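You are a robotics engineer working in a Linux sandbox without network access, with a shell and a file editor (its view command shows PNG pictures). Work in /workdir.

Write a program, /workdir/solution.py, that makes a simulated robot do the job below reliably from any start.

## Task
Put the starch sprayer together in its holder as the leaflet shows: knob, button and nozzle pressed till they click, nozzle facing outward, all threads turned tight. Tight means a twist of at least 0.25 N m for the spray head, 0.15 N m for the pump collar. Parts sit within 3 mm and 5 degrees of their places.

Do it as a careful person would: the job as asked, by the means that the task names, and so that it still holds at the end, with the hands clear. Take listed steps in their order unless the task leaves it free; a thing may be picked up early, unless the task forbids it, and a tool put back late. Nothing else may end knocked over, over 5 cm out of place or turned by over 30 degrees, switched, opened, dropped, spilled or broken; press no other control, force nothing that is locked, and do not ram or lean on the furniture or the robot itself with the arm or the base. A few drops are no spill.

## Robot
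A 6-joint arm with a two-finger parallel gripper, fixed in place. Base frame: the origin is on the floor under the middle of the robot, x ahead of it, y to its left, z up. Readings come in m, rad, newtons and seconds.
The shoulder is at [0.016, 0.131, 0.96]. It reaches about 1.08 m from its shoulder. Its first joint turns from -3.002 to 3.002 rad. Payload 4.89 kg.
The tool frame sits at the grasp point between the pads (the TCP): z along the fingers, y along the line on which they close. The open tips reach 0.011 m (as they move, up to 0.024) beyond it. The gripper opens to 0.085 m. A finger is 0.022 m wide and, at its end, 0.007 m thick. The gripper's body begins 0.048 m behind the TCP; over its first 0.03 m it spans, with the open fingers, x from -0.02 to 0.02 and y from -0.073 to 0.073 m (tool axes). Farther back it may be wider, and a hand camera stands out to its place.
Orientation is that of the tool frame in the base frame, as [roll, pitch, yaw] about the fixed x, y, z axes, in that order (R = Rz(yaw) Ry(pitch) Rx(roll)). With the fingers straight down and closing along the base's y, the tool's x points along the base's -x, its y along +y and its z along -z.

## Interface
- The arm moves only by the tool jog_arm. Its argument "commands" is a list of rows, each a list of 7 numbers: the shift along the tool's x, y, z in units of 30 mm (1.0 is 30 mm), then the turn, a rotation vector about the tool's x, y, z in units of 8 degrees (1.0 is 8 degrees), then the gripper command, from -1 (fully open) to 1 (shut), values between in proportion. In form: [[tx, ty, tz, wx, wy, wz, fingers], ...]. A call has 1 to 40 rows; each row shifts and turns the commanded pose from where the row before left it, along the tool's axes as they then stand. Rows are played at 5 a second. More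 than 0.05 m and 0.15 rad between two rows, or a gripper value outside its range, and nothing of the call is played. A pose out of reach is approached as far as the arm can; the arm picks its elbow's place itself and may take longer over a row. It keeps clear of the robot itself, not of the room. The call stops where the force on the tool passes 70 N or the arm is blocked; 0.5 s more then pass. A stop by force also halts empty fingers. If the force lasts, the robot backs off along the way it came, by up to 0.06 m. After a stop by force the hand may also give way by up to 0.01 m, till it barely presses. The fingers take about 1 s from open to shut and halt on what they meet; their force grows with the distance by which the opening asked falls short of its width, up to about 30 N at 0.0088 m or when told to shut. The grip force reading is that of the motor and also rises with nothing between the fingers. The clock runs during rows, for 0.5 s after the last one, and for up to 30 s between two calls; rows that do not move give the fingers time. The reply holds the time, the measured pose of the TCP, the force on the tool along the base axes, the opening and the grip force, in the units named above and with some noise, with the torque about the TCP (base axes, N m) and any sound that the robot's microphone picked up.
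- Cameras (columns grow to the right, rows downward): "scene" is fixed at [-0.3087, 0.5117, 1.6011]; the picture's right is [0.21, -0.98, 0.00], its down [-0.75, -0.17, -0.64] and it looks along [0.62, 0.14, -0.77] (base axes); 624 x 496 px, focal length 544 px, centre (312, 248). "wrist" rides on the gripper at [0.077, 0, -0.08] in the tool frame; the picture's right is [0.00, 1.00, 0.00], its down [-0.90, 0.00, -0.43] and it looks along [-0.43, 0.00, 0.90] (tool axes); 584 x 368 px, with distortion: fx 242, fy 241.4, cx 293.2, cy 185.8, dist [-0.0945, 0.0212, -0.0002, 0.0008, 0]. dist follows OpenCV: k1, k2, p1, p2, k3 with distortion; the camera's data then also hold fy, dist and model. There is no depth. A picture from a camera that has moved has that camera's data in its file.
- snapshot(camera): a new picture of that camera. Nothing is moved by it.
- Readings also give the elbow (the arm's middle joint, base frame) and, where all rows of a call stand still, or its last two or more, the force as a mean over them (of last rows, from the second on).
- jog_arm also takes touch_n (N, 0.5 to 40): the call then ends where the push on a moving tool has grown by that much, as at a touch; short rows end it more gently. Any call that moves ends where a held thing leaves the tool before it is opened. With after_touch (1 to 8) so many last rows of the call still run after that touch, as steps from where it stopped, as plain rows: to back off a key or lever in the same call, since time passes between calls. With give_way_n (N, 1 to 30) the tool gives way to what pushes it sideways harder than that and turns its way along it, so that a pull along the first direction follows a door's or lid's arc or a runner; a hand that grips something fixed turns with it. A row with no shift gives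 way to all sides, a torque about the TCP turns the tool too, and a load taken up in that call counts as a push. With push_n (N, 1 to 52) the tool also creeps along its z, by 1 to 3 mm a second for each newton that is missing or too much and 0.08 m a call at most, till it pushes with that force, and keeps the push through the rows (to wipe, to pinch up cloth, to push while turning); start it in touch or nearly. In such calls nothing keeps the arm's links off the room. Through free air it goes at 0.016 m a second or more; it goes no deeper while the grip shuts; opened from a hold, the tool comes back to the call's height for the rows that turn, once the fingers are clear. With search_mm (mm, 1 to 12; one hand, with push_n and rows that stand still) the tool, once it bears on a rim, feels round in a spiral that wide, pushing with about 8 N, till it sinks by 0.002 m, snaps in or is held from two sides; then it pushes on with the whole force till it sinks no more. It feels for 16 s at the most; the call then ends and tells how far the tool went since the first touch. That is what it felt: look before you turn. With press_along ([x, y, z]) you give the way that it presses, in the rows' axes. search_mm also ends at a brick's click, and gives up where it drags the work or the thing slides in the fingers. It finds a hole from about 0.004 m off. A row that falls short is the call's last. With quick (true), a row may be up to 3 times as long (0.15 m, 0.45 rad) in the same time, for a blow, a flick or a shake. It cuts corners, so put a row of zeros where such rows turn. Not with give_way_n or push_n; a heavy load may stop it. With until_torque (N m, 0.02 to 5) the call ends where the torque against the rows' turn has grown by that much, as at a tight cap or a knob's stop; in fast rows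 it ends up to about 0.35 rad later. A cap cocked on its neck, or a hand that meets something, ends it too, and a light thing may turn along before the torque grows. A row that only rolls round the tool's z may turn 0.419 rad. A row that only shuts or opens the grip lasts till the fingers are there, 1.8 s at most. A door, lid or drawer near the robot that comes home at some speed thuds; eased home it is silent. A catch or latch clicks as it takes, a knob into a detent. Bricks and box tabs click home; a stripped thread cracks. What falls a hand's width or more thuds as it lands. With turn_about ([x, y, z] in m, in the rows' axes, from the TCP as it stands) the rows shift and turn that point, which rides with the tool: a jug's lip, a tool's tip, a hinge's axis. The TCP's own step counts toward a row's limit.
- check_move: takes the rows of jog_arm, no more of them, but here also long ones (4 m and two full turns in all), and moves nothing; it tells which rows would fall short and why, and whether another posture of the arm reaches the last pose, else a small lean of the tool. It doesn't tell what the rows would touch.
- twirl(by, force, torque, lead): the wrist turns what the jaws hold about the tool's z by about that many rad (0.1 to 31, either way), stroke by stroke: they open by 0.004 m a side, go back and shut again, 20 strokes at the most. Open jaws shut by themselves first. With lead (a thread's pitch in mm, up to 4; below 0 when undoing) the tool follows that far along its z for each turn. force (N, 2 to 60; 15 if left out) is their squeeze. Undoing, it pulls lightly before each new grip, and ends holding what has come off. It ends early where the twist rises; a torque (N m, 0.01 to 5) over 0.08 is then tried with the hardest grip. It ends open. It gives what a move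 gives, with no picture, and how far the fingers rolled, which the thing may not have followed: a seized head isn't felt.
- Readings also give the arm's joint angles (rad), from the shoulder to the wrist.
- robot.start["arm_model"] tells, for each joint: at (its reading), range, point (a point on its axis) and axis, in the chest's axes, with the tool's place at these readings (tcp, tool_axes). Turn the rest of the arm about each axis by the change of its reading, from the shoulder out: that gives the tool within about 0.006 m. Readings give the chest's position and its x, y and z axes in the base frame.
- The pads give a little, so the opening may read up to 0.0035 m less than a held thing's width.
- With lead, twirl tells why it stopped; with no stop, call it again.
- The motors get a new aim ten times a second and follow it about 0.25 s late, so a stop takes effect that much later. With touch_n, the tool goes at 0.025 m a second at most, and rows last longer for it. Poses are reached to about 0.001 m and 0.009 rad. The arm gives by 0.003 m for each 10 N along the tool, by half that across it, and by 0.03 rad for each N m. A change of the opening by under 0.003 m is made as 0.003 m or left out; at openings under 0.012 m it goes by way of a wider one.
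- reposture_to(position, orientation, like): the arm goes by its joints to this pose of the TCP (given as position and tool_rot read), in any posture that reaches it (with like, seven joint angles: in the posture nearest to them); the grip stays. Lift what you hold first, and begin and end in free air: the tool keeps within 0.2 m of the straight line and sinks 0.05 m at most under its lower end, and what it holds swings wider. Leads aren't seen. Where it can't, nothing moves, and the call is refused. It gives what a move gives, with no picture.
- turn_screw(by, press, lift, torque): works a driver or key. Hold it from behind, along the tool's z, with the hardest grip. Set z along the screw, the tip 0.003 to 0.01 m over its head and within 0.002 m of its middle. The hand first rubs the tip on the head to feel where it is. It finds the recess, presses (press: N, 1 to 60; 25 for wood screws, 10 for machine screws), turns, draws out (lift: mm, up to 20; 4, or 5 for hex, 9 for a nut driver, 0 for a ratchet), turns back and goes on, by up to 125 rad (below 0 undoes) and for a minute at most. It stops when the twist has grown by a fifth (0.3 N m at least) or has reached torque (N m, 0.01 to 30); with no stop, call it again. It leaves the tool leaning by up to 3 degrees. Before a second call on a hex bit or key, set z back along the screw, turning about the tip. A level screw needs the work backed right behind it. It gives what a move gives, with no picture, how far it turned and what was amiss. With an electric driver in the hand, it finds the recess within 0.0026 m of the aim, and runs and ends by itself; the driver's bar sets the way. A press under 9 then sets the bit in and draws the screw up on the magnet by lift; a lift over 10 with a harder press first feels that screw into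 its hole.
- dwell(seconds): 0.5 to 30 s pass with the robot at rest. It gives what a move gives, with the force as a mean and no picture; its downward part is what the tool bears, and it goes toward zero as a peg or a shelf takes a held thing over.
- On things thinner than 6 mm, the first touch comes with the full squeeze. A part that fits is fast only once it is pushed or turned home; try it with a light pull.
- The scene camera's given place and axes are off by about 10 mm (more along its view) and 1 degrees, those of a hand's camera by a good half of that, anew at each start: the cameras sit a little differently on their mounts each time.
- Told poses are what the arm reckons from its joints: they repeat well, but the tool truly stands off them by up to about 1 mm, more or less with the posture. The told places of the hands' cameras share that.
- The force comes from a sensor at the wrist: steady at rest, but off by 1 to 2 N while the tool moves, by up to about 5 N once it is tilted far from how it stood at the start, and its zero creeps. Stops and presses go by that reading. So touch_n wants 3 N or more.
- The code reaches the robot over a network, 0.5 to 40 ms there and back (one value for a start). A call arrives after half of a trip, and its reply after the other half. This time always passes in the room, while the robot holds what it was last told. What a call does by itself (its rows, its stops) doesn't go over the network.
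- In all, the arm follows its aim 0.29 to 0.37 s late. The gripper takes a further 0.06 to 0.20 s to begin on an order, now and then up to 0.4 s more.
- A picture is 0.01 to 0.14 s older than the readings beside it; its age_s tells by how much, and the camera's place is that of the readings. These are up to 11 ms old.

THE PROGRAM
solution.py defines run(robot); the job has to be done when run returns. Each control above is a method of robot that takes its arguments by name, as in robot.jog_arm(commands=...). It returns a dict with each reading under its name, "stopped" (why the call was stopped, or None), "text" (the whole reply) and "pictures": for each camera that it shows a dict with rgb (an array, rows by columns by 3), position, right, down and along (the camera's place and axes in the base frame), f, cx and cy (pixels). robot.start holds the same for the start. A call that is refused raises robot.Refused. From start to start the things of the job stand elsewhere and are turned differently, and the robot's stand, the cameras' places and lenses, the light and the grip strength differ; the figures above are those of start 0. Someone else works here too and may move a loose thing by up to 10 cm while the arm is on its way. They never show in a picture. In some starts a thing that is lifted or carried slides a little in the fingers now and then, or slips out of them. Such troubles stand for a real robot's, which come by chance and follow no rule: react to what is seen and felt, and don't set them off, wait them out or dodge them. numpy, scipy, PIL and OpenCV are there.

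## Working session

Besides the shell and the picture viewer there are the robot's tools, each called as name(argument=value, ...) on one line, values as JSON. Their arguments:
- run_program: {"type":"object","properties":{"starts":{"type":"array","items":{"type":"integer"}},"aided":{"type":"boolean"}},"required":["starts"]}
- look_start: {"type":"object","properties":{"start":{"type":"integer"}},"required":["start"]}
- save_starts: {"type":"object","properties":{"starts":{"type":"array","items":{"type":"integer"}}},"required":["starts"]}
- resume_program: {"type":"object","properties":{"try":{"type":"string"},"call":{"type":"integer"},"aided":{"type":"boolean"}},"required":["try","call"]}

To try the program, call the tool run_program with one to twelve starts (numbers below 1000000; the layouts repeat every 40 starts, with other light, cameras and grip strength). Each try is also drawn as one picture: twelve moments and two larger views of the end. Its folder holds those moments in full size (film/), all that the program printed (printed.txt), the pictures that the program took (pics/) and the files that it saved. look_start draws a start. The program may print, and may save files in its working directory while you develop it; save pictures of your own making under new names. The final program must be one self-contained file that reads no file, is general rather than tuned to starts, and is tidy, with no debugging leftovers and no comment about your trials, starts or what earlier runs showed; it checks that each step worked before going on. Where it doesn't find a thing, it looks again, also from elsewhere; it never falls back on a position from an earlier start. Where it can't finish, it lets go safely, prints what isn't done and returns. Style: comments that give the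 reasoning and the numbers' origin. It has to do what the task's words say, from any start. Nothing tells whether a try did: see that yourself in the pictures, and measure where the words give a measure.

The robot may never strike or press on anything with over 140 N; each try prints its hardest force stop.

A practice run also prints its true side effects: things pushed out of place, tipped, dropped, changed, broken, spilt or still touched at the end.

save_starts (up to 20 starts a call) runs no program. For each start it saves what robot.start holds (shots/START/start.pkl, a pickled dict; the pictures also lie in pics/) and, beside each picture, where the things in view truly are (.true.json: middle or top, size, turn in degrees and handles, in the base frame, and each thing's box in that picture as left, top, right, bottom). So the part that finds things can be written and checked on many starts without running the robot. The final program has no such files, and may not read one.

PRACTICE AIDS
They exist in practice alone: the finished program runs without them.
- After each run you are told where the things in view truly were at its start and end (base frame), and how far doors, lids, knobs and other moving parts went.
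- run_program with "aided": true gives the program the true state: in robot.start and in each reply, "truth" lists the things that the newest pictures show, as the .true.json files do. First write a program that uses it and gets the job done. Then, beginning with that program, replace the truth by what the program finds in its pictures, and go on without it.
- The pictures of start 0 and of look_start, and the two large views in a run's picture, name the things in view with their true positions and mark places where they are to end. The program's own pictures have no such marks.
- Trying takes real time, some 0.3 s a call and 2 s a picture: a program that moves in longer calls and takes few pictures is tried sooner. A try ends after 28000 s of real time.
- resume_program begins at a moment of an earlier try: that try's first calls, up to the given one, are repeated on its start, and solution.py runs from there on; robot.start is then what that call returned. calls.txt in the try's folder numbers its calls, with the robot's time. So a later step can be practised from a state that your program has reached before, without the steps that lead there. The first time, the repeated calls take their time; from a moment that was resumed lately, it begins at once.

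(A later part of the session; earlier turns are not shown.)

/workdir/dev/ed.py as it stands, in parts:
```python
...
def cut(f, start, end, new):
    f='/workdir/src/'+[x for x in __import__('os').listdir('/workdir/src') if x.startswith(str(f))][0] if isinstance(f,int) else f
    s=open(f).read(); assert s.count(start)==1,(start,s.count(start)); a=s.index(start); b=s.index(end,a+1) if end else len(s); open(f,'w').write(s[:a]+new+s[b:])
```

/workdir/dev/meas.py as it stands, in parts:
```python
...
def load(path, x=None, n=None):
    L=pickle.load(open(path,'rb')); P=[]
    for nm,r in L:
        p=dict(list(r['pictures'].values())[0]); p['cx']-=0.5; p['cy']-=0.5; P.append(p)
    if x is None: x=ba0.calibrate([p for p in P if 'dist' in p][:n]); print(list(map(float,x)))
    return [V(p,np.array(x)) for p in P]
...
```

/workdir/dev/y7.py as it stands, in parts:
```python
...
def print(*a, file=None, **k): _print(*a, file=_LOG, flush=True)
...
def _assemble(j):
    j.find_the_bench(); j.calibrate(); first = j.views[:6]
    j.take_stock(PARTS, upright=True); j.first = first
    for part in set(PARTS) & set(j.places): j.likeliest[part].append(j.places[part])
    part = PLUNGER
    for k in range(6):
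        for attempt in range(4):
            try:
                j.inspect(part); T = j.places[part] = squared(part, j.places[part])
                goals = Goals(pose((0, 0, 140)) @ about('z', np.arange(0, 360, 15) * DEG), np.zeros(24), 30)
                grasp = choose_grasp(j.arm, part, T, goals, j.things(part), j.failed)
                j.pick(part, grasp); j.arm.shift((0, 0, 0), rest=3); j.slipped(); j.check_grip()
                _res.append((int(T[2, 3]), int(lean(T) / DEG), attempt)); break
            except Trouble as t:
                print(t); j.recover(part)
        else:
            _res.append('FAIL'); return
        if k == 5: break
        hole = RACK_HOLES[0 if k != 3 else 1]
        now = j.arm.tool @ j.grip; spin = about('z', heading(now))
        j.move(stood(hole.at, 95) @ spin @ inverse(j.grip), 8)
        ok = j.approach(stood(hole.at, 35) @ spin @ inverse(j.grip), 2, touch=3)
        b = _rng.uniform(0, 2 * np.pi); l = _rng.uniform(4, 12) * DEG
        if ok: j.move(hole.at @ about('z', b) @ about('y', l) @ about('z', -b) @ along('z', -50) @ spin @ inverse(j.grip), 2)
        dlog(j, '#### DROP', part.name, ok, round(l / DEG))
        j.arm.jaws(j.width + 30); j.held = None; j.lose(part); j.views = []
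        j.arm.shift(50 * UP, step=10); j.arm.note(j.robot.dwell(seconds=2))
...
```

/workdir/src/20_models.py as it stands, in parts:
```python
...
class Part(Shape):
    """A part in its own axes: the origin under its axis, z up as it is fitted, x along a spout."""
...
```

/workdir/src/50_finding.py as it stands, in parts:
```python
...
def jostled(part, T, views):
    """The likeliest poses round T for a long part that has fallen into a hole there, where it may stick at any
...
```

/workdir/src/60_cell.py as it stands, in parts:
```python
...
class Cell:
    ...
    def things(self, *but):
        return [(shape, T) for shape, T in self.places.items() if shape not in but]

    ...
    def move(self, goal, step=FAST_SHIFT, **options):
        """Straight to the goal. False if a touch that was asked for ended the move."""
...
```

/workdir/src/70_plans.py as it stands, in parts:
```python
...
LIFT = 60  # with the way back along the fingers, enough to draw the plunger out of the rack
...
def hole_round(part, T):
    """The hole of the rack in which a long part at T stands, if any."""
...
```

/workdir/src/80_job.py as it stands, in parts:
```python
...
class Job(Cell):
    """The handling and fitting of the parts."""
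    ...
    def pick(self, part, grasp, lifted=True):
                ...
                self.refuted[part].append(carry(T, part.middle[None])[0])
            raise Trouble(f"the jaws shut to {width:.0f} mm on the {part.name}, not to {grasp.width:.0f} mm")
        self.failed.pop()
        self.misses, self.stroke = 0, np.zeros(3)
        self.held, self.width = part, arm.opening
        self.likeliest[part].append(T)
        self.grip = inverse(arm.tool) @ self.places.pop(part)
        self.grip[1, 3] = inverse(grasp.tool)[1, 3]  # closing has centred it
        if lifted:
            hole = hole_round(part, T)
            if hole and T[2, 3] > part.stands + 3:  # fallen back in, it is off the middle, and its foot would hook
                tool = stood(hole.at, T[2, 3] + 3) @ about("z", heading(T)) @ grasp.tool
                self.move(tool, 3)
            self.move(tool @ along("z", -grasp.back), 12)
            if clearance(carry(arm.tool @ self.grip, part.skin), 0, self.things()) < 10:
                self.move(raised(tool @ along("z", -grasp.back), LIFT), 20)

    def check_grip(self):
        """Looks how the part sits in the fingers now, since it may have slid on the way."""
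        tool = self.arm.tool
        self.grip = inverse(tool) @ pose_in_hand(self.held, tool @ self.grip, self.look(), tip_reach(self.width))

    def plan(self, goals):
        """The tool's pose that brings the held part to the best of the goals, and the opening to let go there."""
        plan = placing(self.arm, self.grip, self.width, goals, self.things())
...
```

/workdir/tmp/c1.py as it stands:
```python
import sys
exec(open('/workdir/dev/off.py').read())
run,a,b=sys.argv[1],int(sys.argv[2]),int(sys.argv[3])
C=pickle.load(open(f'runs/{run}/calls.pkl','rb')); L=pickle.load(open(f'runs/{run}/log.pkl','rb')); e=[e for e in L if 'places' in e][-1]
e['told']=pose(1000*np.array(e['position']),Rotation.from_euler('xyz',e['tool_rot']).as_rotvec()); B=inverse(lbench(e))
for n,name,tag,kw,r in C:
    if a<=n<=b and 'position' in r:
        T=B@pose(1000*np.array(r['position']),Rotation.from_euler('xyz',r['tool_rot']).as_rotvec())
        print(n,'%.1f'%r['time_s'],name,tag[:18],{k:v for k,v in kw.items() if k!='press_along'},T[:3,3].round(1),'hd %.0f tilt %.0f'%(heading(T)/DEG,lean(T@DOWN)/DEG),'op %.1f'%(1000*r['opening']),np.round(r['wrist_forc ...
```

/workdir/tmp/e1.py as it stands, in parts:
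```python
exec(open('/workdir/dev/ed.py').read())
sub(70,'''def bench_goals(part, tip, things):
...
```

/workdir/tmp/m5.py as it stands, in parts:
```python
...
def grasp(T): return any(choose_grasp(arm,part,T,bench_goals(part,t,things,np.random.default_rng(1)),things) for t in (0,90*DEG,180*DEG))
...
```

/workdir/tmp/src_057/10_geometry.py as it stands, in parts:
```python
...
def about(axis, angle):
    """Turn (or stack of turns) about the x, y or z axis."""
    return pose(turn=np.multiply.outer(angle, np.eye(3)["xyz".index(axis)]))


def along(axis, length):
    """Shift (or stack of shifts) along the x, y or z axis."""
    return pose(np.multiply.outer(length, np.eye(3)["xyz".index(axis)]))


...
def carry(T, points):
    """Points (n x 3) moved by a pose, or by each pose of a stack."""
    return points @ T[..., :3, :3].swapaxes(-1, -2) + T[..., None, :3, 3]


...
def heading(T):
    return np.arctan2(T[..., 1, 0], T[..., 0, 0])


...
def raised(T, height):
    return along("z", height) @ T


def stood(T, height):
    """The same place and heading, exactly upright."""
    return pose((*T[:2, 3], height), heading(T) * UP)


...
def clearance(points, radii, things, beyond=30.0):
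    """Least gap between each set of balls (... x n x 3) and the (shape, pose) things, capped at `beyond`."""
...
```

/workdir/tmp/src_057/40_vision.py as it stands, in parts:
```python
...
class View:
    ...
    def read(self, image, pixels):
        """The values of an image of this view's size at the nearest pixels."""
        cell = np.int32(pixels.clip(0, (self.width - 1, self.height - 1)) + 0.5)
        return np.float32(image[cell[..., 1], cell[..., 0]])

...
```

```bash
cd /workdir
awk '/DROP pump plunger/{f=1} f' runs/060_start922/dev.txt | cut -c1-190 | head -60; grep -n -B8 -A6 TROUBLE runs/060_start931/dev.txt | cut -c1-190
```

```text
[58 93s cpu18] #### DROP pump plunger True 6
[80 123s cpu29] stock 6 plunger:-152,115,19/10
[97 156s cpu31] inspect pump plunger -152.4 115.2 19.0 -10.0 2.6 -0.1 q 0.44 | minus truth [ 0.5 -0.5  0.3] tilt 10/10 yaw -0/8
[97 156s cpu32] pick pump plunger tilt 0 cost 2.5 open 27 w 9
[105 171s cpu32]   approach True [ 0.6  0.  -0.3] F [-0.1 -0.4 -0.4]
[111 182s cpu32] pick TROUBLE the pump plunger left the fingers
the pump plunger left the fingers
[111 182s cpu32] recover
[130 206s cpu43] stock 6 plunger:-147,114,19/11
[145 239s cpu46] inspect pump plunger -147.9 113.9 18.5 -11.0 0.3 0.1 q 0.45 | minus truth [-0.2  0.1 -0.3] tilt 11/11 yaw 0/81
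[145 239s cpu46] pick pump plunger tilt 1 cost 2.6 open 27 w 9
[153 252s cpu46]   approach True [ 0.3 -0.5 -0. ] F [ 0.9  0.3 -0.1]
[159 263s cpu46] pick TROUBLE the pump plunger left the fingers
the pump plunger left the fingers
[159 263s cpu46] recover
[178 288s cpu59] stock 6 plunger:-151,97,21/24
[193 318s cpu61] inspect pump plunger -150.4 95.2 21.9 -25.8 1.6 0.4 q 0.51 | minus truth [ 0.4 -0.3 -0.3] tilt 26/26 yaw 0/42
[193 318s cpu61] pick pump plunger tilt 6 cost 3.6 open 27 w 9
[202 330s cpu62]   approach True [ 0.1 -0.4  0.1] F [ 0.9 -0.4 -0.7]
[208 342s cpu62] pick TROUBLE the pump plunger left the fingers
the pump plunger left the fingers
[208 342s cpu62] recover
[227 366s cpu75] stock 6 plunger:-151,92,22/28
[242 398s cpu77] inspect pump plunger -150.1 91.7 22.5 -22.6 -22.7 -90.9 q 0.45 | minus truth [ 0.9 -0.4  0. ] tilt 29/29 yaw -93/41
[242 398s cpu77] pick pump plunger tilt 1 cost 4.0 open 27 w 9
[250 409s cpu78]   approach True [ 0.1 -0.   0.1] F [ 0.6 -0.2  0.1]
[256 421s cpu78] pick TROUBLE the pump plunger left the fingers
the pump plunger left the fingers
[256 421s cpu78] recover
[256 421s cpu78] finish
not done: dip tube, sealing ring, spray head, pump barrel, pump plunger, pump collar, pump knob, thumb button, spray nozzle
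cpu 78 s, 258 calls, 56 pictures
32-[208 335s cpu62]   held 8.7
33-[211 337s cpu62]   grip change [ 0.6 -0.3  0. ] [ 0. -0. -0.] | minus truth [ 0.3 -0.1 -0.2] tilt 0/1 yaw 0/15
34-[215 348s cpu62]   approach True [-0.  -0.1 -0.3] F [ 0.4 -1.   1. ] part [-150.5   48.7   34.7]
35-[216 350s cpu62] #### DROP pump plunger True 11
36-[235 377s cpu84] stock 5 plunger:-157,48,18/12
37-[249 418s cpu86] inspect pump plunger -157.3 48.7 18.6 -2.2 12.5 -0.3 q 0.32 | minus truth [-0.6 -0.2 -0.6] tilt 13/13 yaw -1/18
38-[249 418s cpu86] pick pump plunger tilt 13 cost 1.5 open 27 w 9
39-[257 428s cpu87]   approach True [-0.8  0.5 -0.9] F [-0.1 -0.4  0.3]
40:[261 437s cpu87] pick TROUBLE the pump plunger left the fingers
41-the pump plunger left the fingers
42-[261 437s cpu87] recover
43-[277 460s cpu104] stock 5 plunger:-152,49,6/0
44-[289 491s cpu106] inspect pump plunger -152.1 49.4 6.0 -0.0 -0.0 0.0 q 0.40 | minus truth [-0.1 -0.5  0.1] tilt 0/0 yaw 0/23
45-[289 491s cpu106] pick pump plunger tilt 0 cost 1.0 open 27 w 9
46-[297 503s cpu107]   approach True [0.  0.4 0.4] F [-0.1 -0.6  1.2]
```

```bash
cd /workdir && python tmp/c1.py 060_start931 256 262 | cut -c1-250; python - <<'E'
import pickle
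C=pickle.load(open('runs/060_start931/calls.pkl','rb'))
for c in C[255:262]:
    print(c[0],[ (t['centre'],t['tilt']) for t in c[4].get('truth') or [] if t['name']=='pump plunger'])
E
```

```text
256 426.7 jog_arm pick pump plunger {'commands': 1} [-127.    53.6  153. ] hd 10 tilt 13 op 27.4 [ 0.1 -0.5  1. ]  
257 428.3 jog_arm approach  {'commands': 5, 'touch_n': 5} [-132.7   53.6  132.3] hd 10 tilt 12 op 27.4 [-0.1 -0.4  0.3]  
258 429.8 jog_arm pick pump plunger {'commands': 1} [-132.7   53.6  132.3] hd 10 tilt 12 op 8.7 [ 0.1 -0.4  0.5]  
259 432.1 jog_arm pick pump plunger {'commands': 7} [-149.7   49.6  140. ] hd 10 tilt 0 op 0.0 [ 0.2 -1.   0.6]  stopped in row 7: the held thing left the tool; the commanded pose is now the measured one
260 433.6 jog_arm pick pump plunger {'commands': 4} [-149.6   49.6  140. ] hd 10 tilt 0 op 0.0 [ 0.3 -1.1  0.5]  
261 437.1 dwell pick pump plunger {'seconds': 3} [-149.6   49.6  140. ] hd 10 tilt 0 op 0.0 [ 0.  -1.1  0.4]  
262 438.9 jog_arm take_stock  {'commands': 1} [-149.6   49.6  140. ] hd 10 tilt 0 op 85.1 [ 0.1 -1.2  0.5]  
256 [([0.1, 0.811, 0.812], 13)]
257 [([0.1, 0.811, 0.812], 13)]
258 [([0.1, 0.811, 0.812], 13)]
259 [([0.093, 0.81, 0.8], 0)]
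260 [([0.093, 0.81, 0.8], 0)]
261 [([0.093, 0.81, 0.8], 0)]
262 [([0.093, 0.81, 0.8], 0)]
```

```bash
cd /workdir && python - <<'E'
exec(open('dev/ed.py').read())
cut(80,'''        if lifted:
            hole = hole_round(part, T)''','''    def check_grip(self):''','''        if lifted:
            self.lift(T, grasp)

    def lift(self, T, grasp):
        """Draws the part just taken at T clear. Out of a hole of the rack it comes upright and through the middle,
        or its foot would hook; one that has fallen back in beside its socket is first set so."""
        part, hole = self.held, hole_round(self.held, T)
        if hole and T[2, 3] > part.stands + 3:
            T = stood(hole.at, T[2, 3] + 3) @ about("z", heading(T))
            self.move(T @ grasp.tool, 3)
        out = raised(T @ grasp.tool, grasp.back) if hole else T @ grasp.tool @ along("z", -grasp.back)
        self.move(out, 12)
        if clearance(carry(self.arm.tool @ self.grip, part.skin), 0, self.things()) < 10:
            self.move(raised(out, LIFT), 20)

''')
E
sed -n 28,85p src/80_job.py; sed -i 's/l = _rng.uniform(4, 12) \* DEG/l = _rng.uniform(7, 13) * DEG/' dev/y7.py; ./build.sh dev/spy.py dev/y1.py dev/y7.py
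```

```text
    def back_off(self, distance=30):
        self.arm.shift(-distance * self.arm.tool[:3, 2], step=15)

    def pick(self, part, grasp, lifted=True):
        """Takes the part, and checks by the jaws' opening that it is held as planned."""
        arm = self.arm
        self.failed.append(self.places[part] @ grasp.tool)  # till it has worked
        self.misses += 1
        arm.jaws(grasp.opening)
        self.travel(self.failed[-1] @ along("z", -grasp.back))
        # Someone may have moved it while the arm was on its way.
        T, view = self.places[part], self.look()
        confirmed = any(length(T[:3, 3] - other) < 2 for other in self.doubted)
        if view.sees(carry(T, part.flesh), self.things(part)).mean() > 0.5 and not confirmed:
            seen = self.settled(part, T, [view])
            if self.quality(part, seen, [view]) < 0.7 * PLAUSIBLE or length(seen[:3, 3] - T[:3, 3]) > 5:
                self.views = []
                self.doubted.append(T[:3, 3])
                raise Trouble(f"the {part.name} is not under the hand as expected")
            T = self.places[part] = pose((seen[:3, 3] - T[:3, 3]) * (1, 1, 0)) @ T
        tool = T @ grasp.tool
        self.move(tool @ along("z", 5 - grasp.back))
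        self.views = []
        if not self.approach(tool, 5) and length(tool[:3, 3] - arm.tool[:3, 3]) > 1.5:
            self.back_off(grasp.back)
            raise Trouble(f"the fingers met something on their way to the {part.name}")
        shut = max(0, grasp.width - SQUEEZE - 1)
        arm.jaws(shut)
        if not -4.5 < arm.opening - grasp.width < 2:  # the pads give by up to 3.5 mm
            width = arm.opening
            arm.jaws(grasp.opening)
            self.back_off(grasp.back)
            self.unsure.add(part)
            if width < shut + 2:  # on nothing
                self.refuted[part].append(carry(T, part.middle[None])[0])
            raise Trouble(f"the jaws shut to {width:.0f} mm on the {part.name}, not to {grasp.width:.0f} mm")
        self.failed.pop()
        self.misses, self.stroke = 0, np.zeros(3)
        self.held, self.width = part, arm.opening
        self.likeliest[part].append(T)
        self.grip = inverse(arm.tool) @ self.places.pop(part)
        self.grip[1, 3] = inverse(grasp.tool)[1, 3]  # closing has centred it
        if lifted:
            self.lift(T, grasp)

    def lift(self, T, grasp):
        """Draws the part just taken at T clear. Out of a hole of the rack it comes upright and through the middle,
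        or its foot would hook; one that has fallen back in beside its socket is first set so."""
        part, hole = self.held, hole_round(self.held, T)
        if hole and T[2, 3] > part.stands + 3:
            T = stood(hole.at, T[2, 3] + 3) @ about("z", heading(T))
            self.move(T @ grasp.tool, 3)
        out = raised(T @ grasp.tool, grasp.back) if hole else T @ grasp.tool @ along("z", -grasp.back)
        self.move(out, 12)
        if clearance(carry(self.arm.tool @ self.grip, part.skin), 0, self.things()) < 10:
            self.move(raised(out, LIFT), 20)

    def check_grip(self):
2312 solution.py
```

run_program(starts=[922,925,928], aided=true)

```text
start 922: the program ran to its end; ended at 597 s after 347 calls; force stops 0; side effects: none; picture: runs/061_start922/film.png
truly, at the start (base frame, m): dip tube middle [0.327, 0.737, 0.791], turned 86.0 degrees; sealing ring middle [0.355, 0.629, 0.756], turned 2.0 degrees; pump barrel middle [0.251, 0.604, 0.785], turned -55.0 degrees; pump plunger middle [0.095, 0.83, 0.8], turned 0.0 degrees; spray head middle [0.263, 0.843, 0.765], turned 18.0 degrees; pump collar middle [0.456, 0.704, 0.749], turned -3.0 degrees; pump knob middle [0.38, 0.547, 0.75], turned -62.0 degrees; thumb button middle [0.084, 0.635, 0.749], turned -50.0 degrees; spray nozzle middle [0.182, 0.579, 0.75], turned 3.0 degrees; starch bottle middle [0.245, 0.71, 0.803], turned 0.0 degrees; brown lead middle [-0.13, 0.703, 0.743]; blue plug middle [-0.03, 0.776, 0.746], turned 0.0 degrees; brown plug middle [-0.096, 0.776, 0.746], turned 0.0 degrees
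truly, at the end (base frame, m): dip tube middle [0.327, 0.737, 0.791], turned 86.0 degrees; sealing ring middle [0.355, 0.629, 0.756], turned 2.0 degrees; pump barrel middle [0.251, 0.604, 0.785], turned -55.0 degrees; pump plunger middle [0.244, 0.44, 0.794], turned -10.0 degrees; spray head middle [0.263, 0.843, 0.765], turned 18.0 degrees; pump collar middle [0.456, 0.704, 0.749], turned -3.0 degrees; pump knob middle [0.38, 0.547, 0.75], turned -62.0 degrees; thumb button middle [0.084, 0.635, 0.749], turned -50.0 degrees; spray nozzle middle [0.182, 0.579, 0.75], turned 3.0 degrees; starch bottle middle [0.245, 0.71, 0.803], turned 0.0 degrees; blue plug middle [-0.03, 0.776, 0.746], turned 0.0 degrees; leaflet middle [0.265, 1.029, 0.873], turned 0.0 degrees; brown plug middle [-0.096, 0.776, 0.746], turned 0.0 degrees; brown lead middle [-0.13, 0.703, 0.743]
picks (foot z, lean, retries) [(5, 0, 0), (18, 10, 0), (18, 11, 0), (19, 13, 0), (5, 0, 0), (18, 11, 0)]

start 925: the program ran to its end; ended at 655 s after 398 calls; force stops 0; side effects: none; picture: runs/061_start925/film.png
truly, at the start (base frame, m): dip tube middle [0.546, 0.63, 0.791], turned -50.0 degrees; sealing ring middle [0.622, 0.262, 0.756], turned -45.0 degrees; pump barrel middle [0.345, 0.496, 0.785], turned -98.0 degrees; pump plunger middle [0.583, 0.59, 0.8], turned -45.0 degrees; spray head middle [0.714, 0.503, 0.765], turned -56.0 degrees; pump collar middle [0.824, 0.232, 0.749], turned 174.0 degrees; pump knob middle [0.501, 0.188, 0.75], turned -40.0 degrees; thumb button middle [0.721, 0.382, 0.749], turned 21.0 degrees; spray nozzle middle [0.489, 0.31, 0.75], turned -141.0 degrees
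truly, at the end (base frame, m): dip tube middle [0.546, 0.63, 0.791], turned -50.0 degrees; sealing ring middle [0.622, 0.262, 0.756], turned -45.0 degrees; pump barrel middle [0.345, 0.496, 0.785], turned -98.0 degrees; pump plunger middle [0.342, 0.335, 0.794], turned -30.0 degrees; spray head middle [0.714, 0.503, 0.765], turned -56.0 degrees; pump collar middle [0.824, 0.232, 0.749], turned 174.0 degrees; pump knob middle [0.501, 0.188, 0.75], turned -40.0 degrees; thumb button middle [0.721, 0.382, 0.749], turned 21.0 degrees; spray nozzle middle [0.489, 0.31, 0.75], turned -141.0 degrees; starch bottle middle [0.605, 0.4, 0.803], turned -45.0 degrees; blue plug middle [0.457, 0.64, 0.746], turned -45.0 degrees; leaflet middle [0.844, 0.611, 0.873], turned -45.0 degrees; brown plug middle [0.41, 0.687, 0.746], turned -45.0 degrees; brown lead middle [0.335, 0.66, 0.743]
picks (foot z, lean, retries) [(5, 0, 0), (18, 10, 1), (18, 11, 0), (16, 3, 0), (6, 0, 0), (17, 1, 0)]

start 928: the program ran to its end; ended at 763 s after 438 calls; force stops 0; side effects: none; picture: runs/061_start928/film.png
truly, at the start (base frame, m): dip tube middle [0.392, 0.801, 0.791], turned 129.0 degrees; sealing ring middle [0.305, 0.625, 0.756], turned 0.0 degrees; pump barrel middle [-0.003, 0.786, 0.785], turned 82.0 degrees; pump plunger middle [0.045, 0.83, 0.8], turned 0.0 degrees; spray head middle [0.165, 0.844, 0.765], turned -161.0 degrees; pump collar middle [0.317, 0.821, 0.749], turned 90.0 degrees; pump knob middle [0.139, 0.49, 0.75], turned -106.0 degrees; thumb button middle [0.101, 0.685, 0.749], turned 52.0 degrees; spray nozzle middle [0.223, 0.602, 0.75], turned 13.0 degrees; starch bottle middle [0.195, 0.71, 0.803], turned 0.0 degrees
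truly, at the end (base frame, m): dip tube middle [0.392, 0.801, 0.791], turned 129.0 degrees; sealing ring middle [0.305, 0.625, 0.756], turned 0.0 degrees; pump barrel middle [-0.003, 0.786, 0.785], turned 82.0 degrees; pump plunger middle [0.295, 0.46, 0.794], turned -56.0 degrees; spray head middle [0.165, 0.844, 0.765], turned -161.0 degrees; pump collar middle [0.317, 0.821, 0.749], turned 90.0 degrees; pump knob middle [0.139, 0.49, 0.75], turned -106.0 degrees; thumb button middle [0.101, 0.685, 0.749], turned 52.0 degrees; spray nozzle middle [0.223, 0.602, 0.75], turned 13.0 degrees; starch bottle middle [0.195, 0.71, 0.803], turned 0.0 degrees; blue plug middle [-0.08, 0.776, 0.746], turned 0.0 degrees; leaflet middle [0.215, 1.029, 0.873], turned 0.0 degrees; brown plug middle [-0.146, 0.776, 0.746], turned 0.0 degrees; brown lead middle [-0.18, 0.703, 0.743]
picks (foot z, lean, retries) [(5, 0, 0), (18, 10, 0), (5, 0, 0), (18, 13, 0), (19, 14, 1), (5, 0, 1)]
```

```bash
cd /workdir
rm -rf tmp/src_061; cp -r src tmp/src_061; for s in 925 928; do echo == $s; grep -n -B6 -A4 TROUBLE runs/061_start$s/dev.txt | cut -c1-170; done; awk '/DROP spray nozzle/{f=1} f' runs/059_start925/dev.txt | cut -c1-170 | head -40;  awk '/DROP thumb button/{f=1} f' runs/059_start930/dev.txt | cut -c1-170 | head -40
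```

```text
== 925
9-[57 90s cpu19]   approach True [ 0.3 -0.6  0.3] F [0.1 0.1 0.2] part [-149.7  119.4   35.3]
10-[58 92s cpu19] #### DROP pump plunger True 12
11-[81 123s cpu31] stock 6 plunger:-155,118,19/12
12-[97 154s cpu34] inspect pump plunger -155.7 118.8 18.8 -4.0 10.9 -0.1 q 0.45 | minus truth [ 0.1 -0.4 -0.5] tilt 12/12 yaw -0/4
13-[97 154s cpu34] pick pump plunger tilt 12 cost 1.4 open 27 w 9
14-[104 164s cpu34]   approach True [-0.   0.  -0.2] F [-0.5  0.4 -0.5]
15:[110 175s cpu34] pick TROUBLE the pump plunger left the fingers
16-the pump plunger left the fingers
17-[110 175s cpu34] recover
18-[129 199s cpu47] stock 6 plunger:-155,122,19/10
19-[146 233s cpu49] inspect pump plunger -155.6 122.3 18.6 -15.1 1.7 -159.4 q 0.33 | minus truth [ 0.1 -0.1 -0.5] tilt 11/11 yaw -160/29
== 928
33-[229 376s cpu89]   approach True [0.2 0.1 0.8] F [0.7 0.4 1.3] part [-149.9   50.4   35.8]
34-[230 378s cpu89] #### DROP pump plunger True 11
35-[252 408s cpu116] stock 6 plunger:-146,46,6/0
36-[262 450s cpu119] inspect pump plunger -146.2 46.1 6.0 0.0 0.0 -0.0 q 0.37 | minus truth [-0.8 -0.3  0.4] tilt 0/0 yaw -0/-19
37-[262 450s cpu119] pick pump plunger tilt 0 cost 1.0 open 27 w 9
38-[270 462s cpu120]   approach True [-0.2 -0.5  0.1] F [0.8 0.2 1.2]
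39:[275 471s cpu120] pick TROUBLE the pump plunger left the fingers
40-the pump plunger left the fingers
41-[275 471s cpu120] recover
42-[294 494s cpu145] stock 6 plunger:-141,49,19/14
43-[309 538s cpu147] inspect pump plunger -140.4 48.4 19.5 -9.0 -11.0 0.0 q 0.21 | minus truth [-0.3  0.4 -0.8] tilt 14/14 yaw 1/-26
--
48-[328 569s cpu148]   approach True [-0.3 -0.2 -0.8] F [ 0.8 -0.6  1.3] part [-150.8  120.4   34.2]
49-[329 571s cpu148] #### DROP pump plunger True 12
50-[351 600s cpu166] stock 6 plunger:-144,121,20/11
51-[367 638s cpu169] inspect pump plunger -142.4 119.7 18.6 -12.2 -7.3 103.9 q 0.24 | minus truth [-0.4 -0.2 -0.2] tilt 12/11 yaw 104/-24
52-[367 638s cpu169] pick pump plunger tilt 12 cost 1.5 open 27 w 9
53-[375 650s cpu169]   approach True [-0.1 -0.9 -0.6] F [1.2 0.1 1.2]
54:[381 661s cpu169] pick TROUBLE the pump plunger left the fingers
55-the pump plunger left the fingers
56-[381 661s cpu169] recover
57-[400 686s cpu190] stock 6 plunger:-151,119,6/0
58-[413 721s cpu192] inspect pump plunger -151.2 119.3 6.0 -0.0 0.0 106.4 q 0.22 | minus truth [-0.8  0.9  0.4] tilt 0/0 yaw 106/-16
[797 1482s cpu175] #### DROP spray nozzle [ 95. -55.  25.]
[799 1487s cpu175] insert TROUBLE the spray nozzle left the fingers
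the spray nozzle left the fingers
[799 1487s cpu175] recover
[819 1513s cpu179] stock 6 nozzle:40,-66,10/93
[835 1544s cpu182] inspect spray nozzle 40.2 -66.2 10.2 -53.0 -85.2 74.0 q 0.66 | minus truth [-0.  -0.5  0.6] tilt 91/90 yaw 107/106
[835 1544s cpu185] restage
[835 1544s cpu194] draw_out
drawing the spray nozzle into the open
[845 1587s cpu223]   approach False [-2.2 -1.7  6.9] F [ 1.3 -0.8  1. ]
[863 1616s cpu225] inspect spray nozzle 39.9 -66.2 10.0 -52.7 -84.9 74.0 q 0.68 | minus truth [-0.3 -0.5  0.5] tilt 91/90 yaw 107/106
[863 1616s cpu227] restage
[863 1616s cpu234] draw_out
drawing the spray nozzle into the open
[872 1659s cpu259]   approach False [ 1.2 -0.1  6. ] F [ 0.9 -0.4 -1. ]
[890 1688s cpu261] inspect spray nozzle 40.0 -66.1 10.0 -53.0 -84.6 74.1 q 0.62 | minus truth [-0.2 -0.4  0.5] tilt 90/90 yaw 106/106
[890 1688s cpu263] restage
[890 1688s cpu270] draw_out
drawing the spray nozzle into the open
[900 1735s cpu298]   approach False [ 0.2 -0.7  6. ] F [ 1.1 -0.6 -0.7]
[918 1766s cpu300] inspect spray nozzle 39.8 -66.1 10.0 -53.5 -84.4 74.8 q 0.62 | minus truth [-0.4 -0.4  0.4] tilt 90/90 yaw 107/106
[918 1766s cpu302] restage
[918 1766s cpu310] draw_out
drawing the spray nozzle into the open
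[928 1815s cpu340]   approach True [-0.4  0.1  0.2] F [2.4 0.7 0.3]
[929 1816s cpu340]   approach True [ 0.4  0.1 -0. ] F [2.3 0.5 0.4]
[948 1855s cpu343] inspect TROUBLE the spray nozzle is not where it was thought to be
the spray nozzle is not where it was thought to be
[948 1855s cpu343] recover
[968 1884s cpu348] stock 9 nozzle:35,-68,10/91
[984 1916s cpu351] inspect spray nozzle 35.4 -68.0 9.8 -56.3 -80.7 69.8 q 0.58 | minus truth [ 0.4 -0.4  0.3] tilt 90/90 yaw 101/101
[984 1916s cpu353] restage
[984 1916s cpu361] draw_out
drawing the spray nozzle into the open
[994 1966s cpu390]   approach True [-0.2  0.3  0.1] F [1.6 0.5 0.3]
[995 1967s cpu390]   approach True [ 0.3 -0.7  0. ] F [1.4 0.7 0. ]
[1014 2007s cpu393] inspect TROUBLE the spray nozzle is not where it was thought to be
the spray nozzle is not where it was thought to be
[1014 2007s cpu393] recover
[1034 2032s cpu397] stock 9 nozzle:25,-74,10/90
[553 1034s cpu99] #### DROP thumb button [-51.  -3. 142.]
[555 1039s cpu99] insert TROUBLE the thumb button left the fingers
the thumb button left the fingers
[555 1039s cpu99] recover
[574 1064s cpu102] stock 6 button:-80,-24,-1/29
[589 1089s cpu104] inspect thumb button -80.7 -24.0 -3.0 -26.9 -20.3 123.7 q 0.40 | minus truth [ 2.5  0.7 -2.6] tilt 27/53 yaw 124/-108
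[589 1089s cpu107] pick thumb button tilt 18 cost 10.0 open 35 w 17
[598 1111s cpu107]   approach True [0.1 0.3 0.2] F [-0.7  0.2  0.4]
[600 1114s cpu107]   held 17.3
[600 1114s cpu107] insert
[608 1128s cpu109]   grip change [-0.4  0.  -0. ] [ 0.  0. -0.] | minus truth [-1.4 -1.7 -3.5] tilt 0/80 yaw -105/148
[613 1136s cpu109]   approach False [0.5 0.5 4.3] F [-0.7  0.3  0.6] part [-49.7  -1.2 123.3]
[613 1136s cpu109]   lower True part [-49.7  -1.2 123.3]
[624 1150s cpu109]   push 31 1 F [-4.6 -2.8 30.6] part [-5.010e+01 -1.000e-01  1.222e+02]
[636 1164s cpu110]   bottle 0.4 -0.5 0.2 -0.1 -0.2 -0.9 true [ 1.6 -0.5 62.9] head 0.1 0.0 102.2 0.4 0.1 1.3
[636 1164s cpu110] inspect thumb button -50.5 -1.2 123.6 2.4 -4.0 0.0 q 0.44 | minus truth [-1.7 -2.1 -3. ] tilt 5/81 yaw -0/150
[636 1164s cpu110] press
[643 1176s cpu111]   approach False [-0.1  0.2  3.7] F [-0.3  0.1  0.7]
[654 1190s cpu111]   push 31 1 F [-5.  -4.1 31.3]
[658 1196s cpu111] open_wide went home
[668 1210s cpu112]   bottle 0.7 0.4 0.5 -0.1 -0.1 -1.7 true [ 1.6  0.5 62.9] head 0.6 0.9 102.5 0.4 0.2 0.6
[668 1210s cpu113] inspect thumb button -45.2 10.9 134.6 84.1 29.1 -70.2 q 0.70 | minus truth [-0.6  0.9  0. ] tilt 82/82 yaw -39/151
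[668 1210s cpu118] pick thumb button tilt 72 cost 11.1 open 35 w 17
[676 1226s cpu118]   approach True [-0.2 -0.2  0. ] F [-3.9  1.   1.9]
[678 1229s cpu118]   held 17.3
[678 1229s cpu118] insert
[682 1237s cpu120]   grip change [ 0.6 -0.  -0. ] [ 0. -0.  0.] | minus truth [-0.4  0.4 -0.3] tilt 0/1 yaw 180/-124
[687 1245s cpu120]   approach False [0.1 0.3 1.7] F [0.  0.  1.6] part [-49.2   0.3 121.4]
[687 1245s cpu120]   lower True part [-49.2   0.3 121.4]
[691 1250s cpu120]   push 10 2 F [-1.1 -1.6 10.5] part [-49.4   0.3 120. ]
[701 1262s cpu121]   bottle 0.9 0.4 0.1 -0.1 -0.1 -1.5 true [ 1.6  0.5 62.9] head 0.9 0.8 102.1 0.4 0.2 0.7
[701 1262s cpu121] inspect thumb button -49.1 1.2 120.1 4.4 -1.9 -0.0 q 0.70 | minus truth [-1.   1.  -0.5] tilt 5/0 yaw -0/-124
the thumb button is fitted
[713 1286s cpu122] inspect spray nozzle 258.3 28.2 0.0 0.0 0.0 -153.1 q 0.37 | minus truth [-0.3  0.7  0.6] tilt 0/0 yaw -153/-153
[713 1286s cpu122] pick spray nozzle tilt 20 cost 4.0 open 36 w 18
[721 1304s cpu123]   approach True [ 0.5  0.4 -0.3] F [-0.5  0.2  0.8]
[723 1306s cpu123]   held 18.7
[723 1306s cpu123] insert
[725 1312s cpu125] #### DROP spray nozzle [179.  49.  23.]
[727 1317s cpu125] insert TROUBLE the spray nozzle left the fingers
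```

```bash
cd /workdir && cat build.sh && ./build.sh && awk 'length>120' src/*.py | head && wc -l solution.py && python -c "import ast;ast.parse(open('solution.py').read())" && cp solution.py tmp/solution_062.py && grep -n -i -E "start [0-9]|run 0|trial|earlier run|debug|spy|truth" solution.py | head
```

```text
#!/bin/bash
# build.sh [extra dev files]: solution.py = the sources, then any dev files
cd /workdir; cat src/*.py "$@" > solution.py; python -m py_compile solution.py && wc -l solution.py
2173 solution.py
2173 solution.py
```

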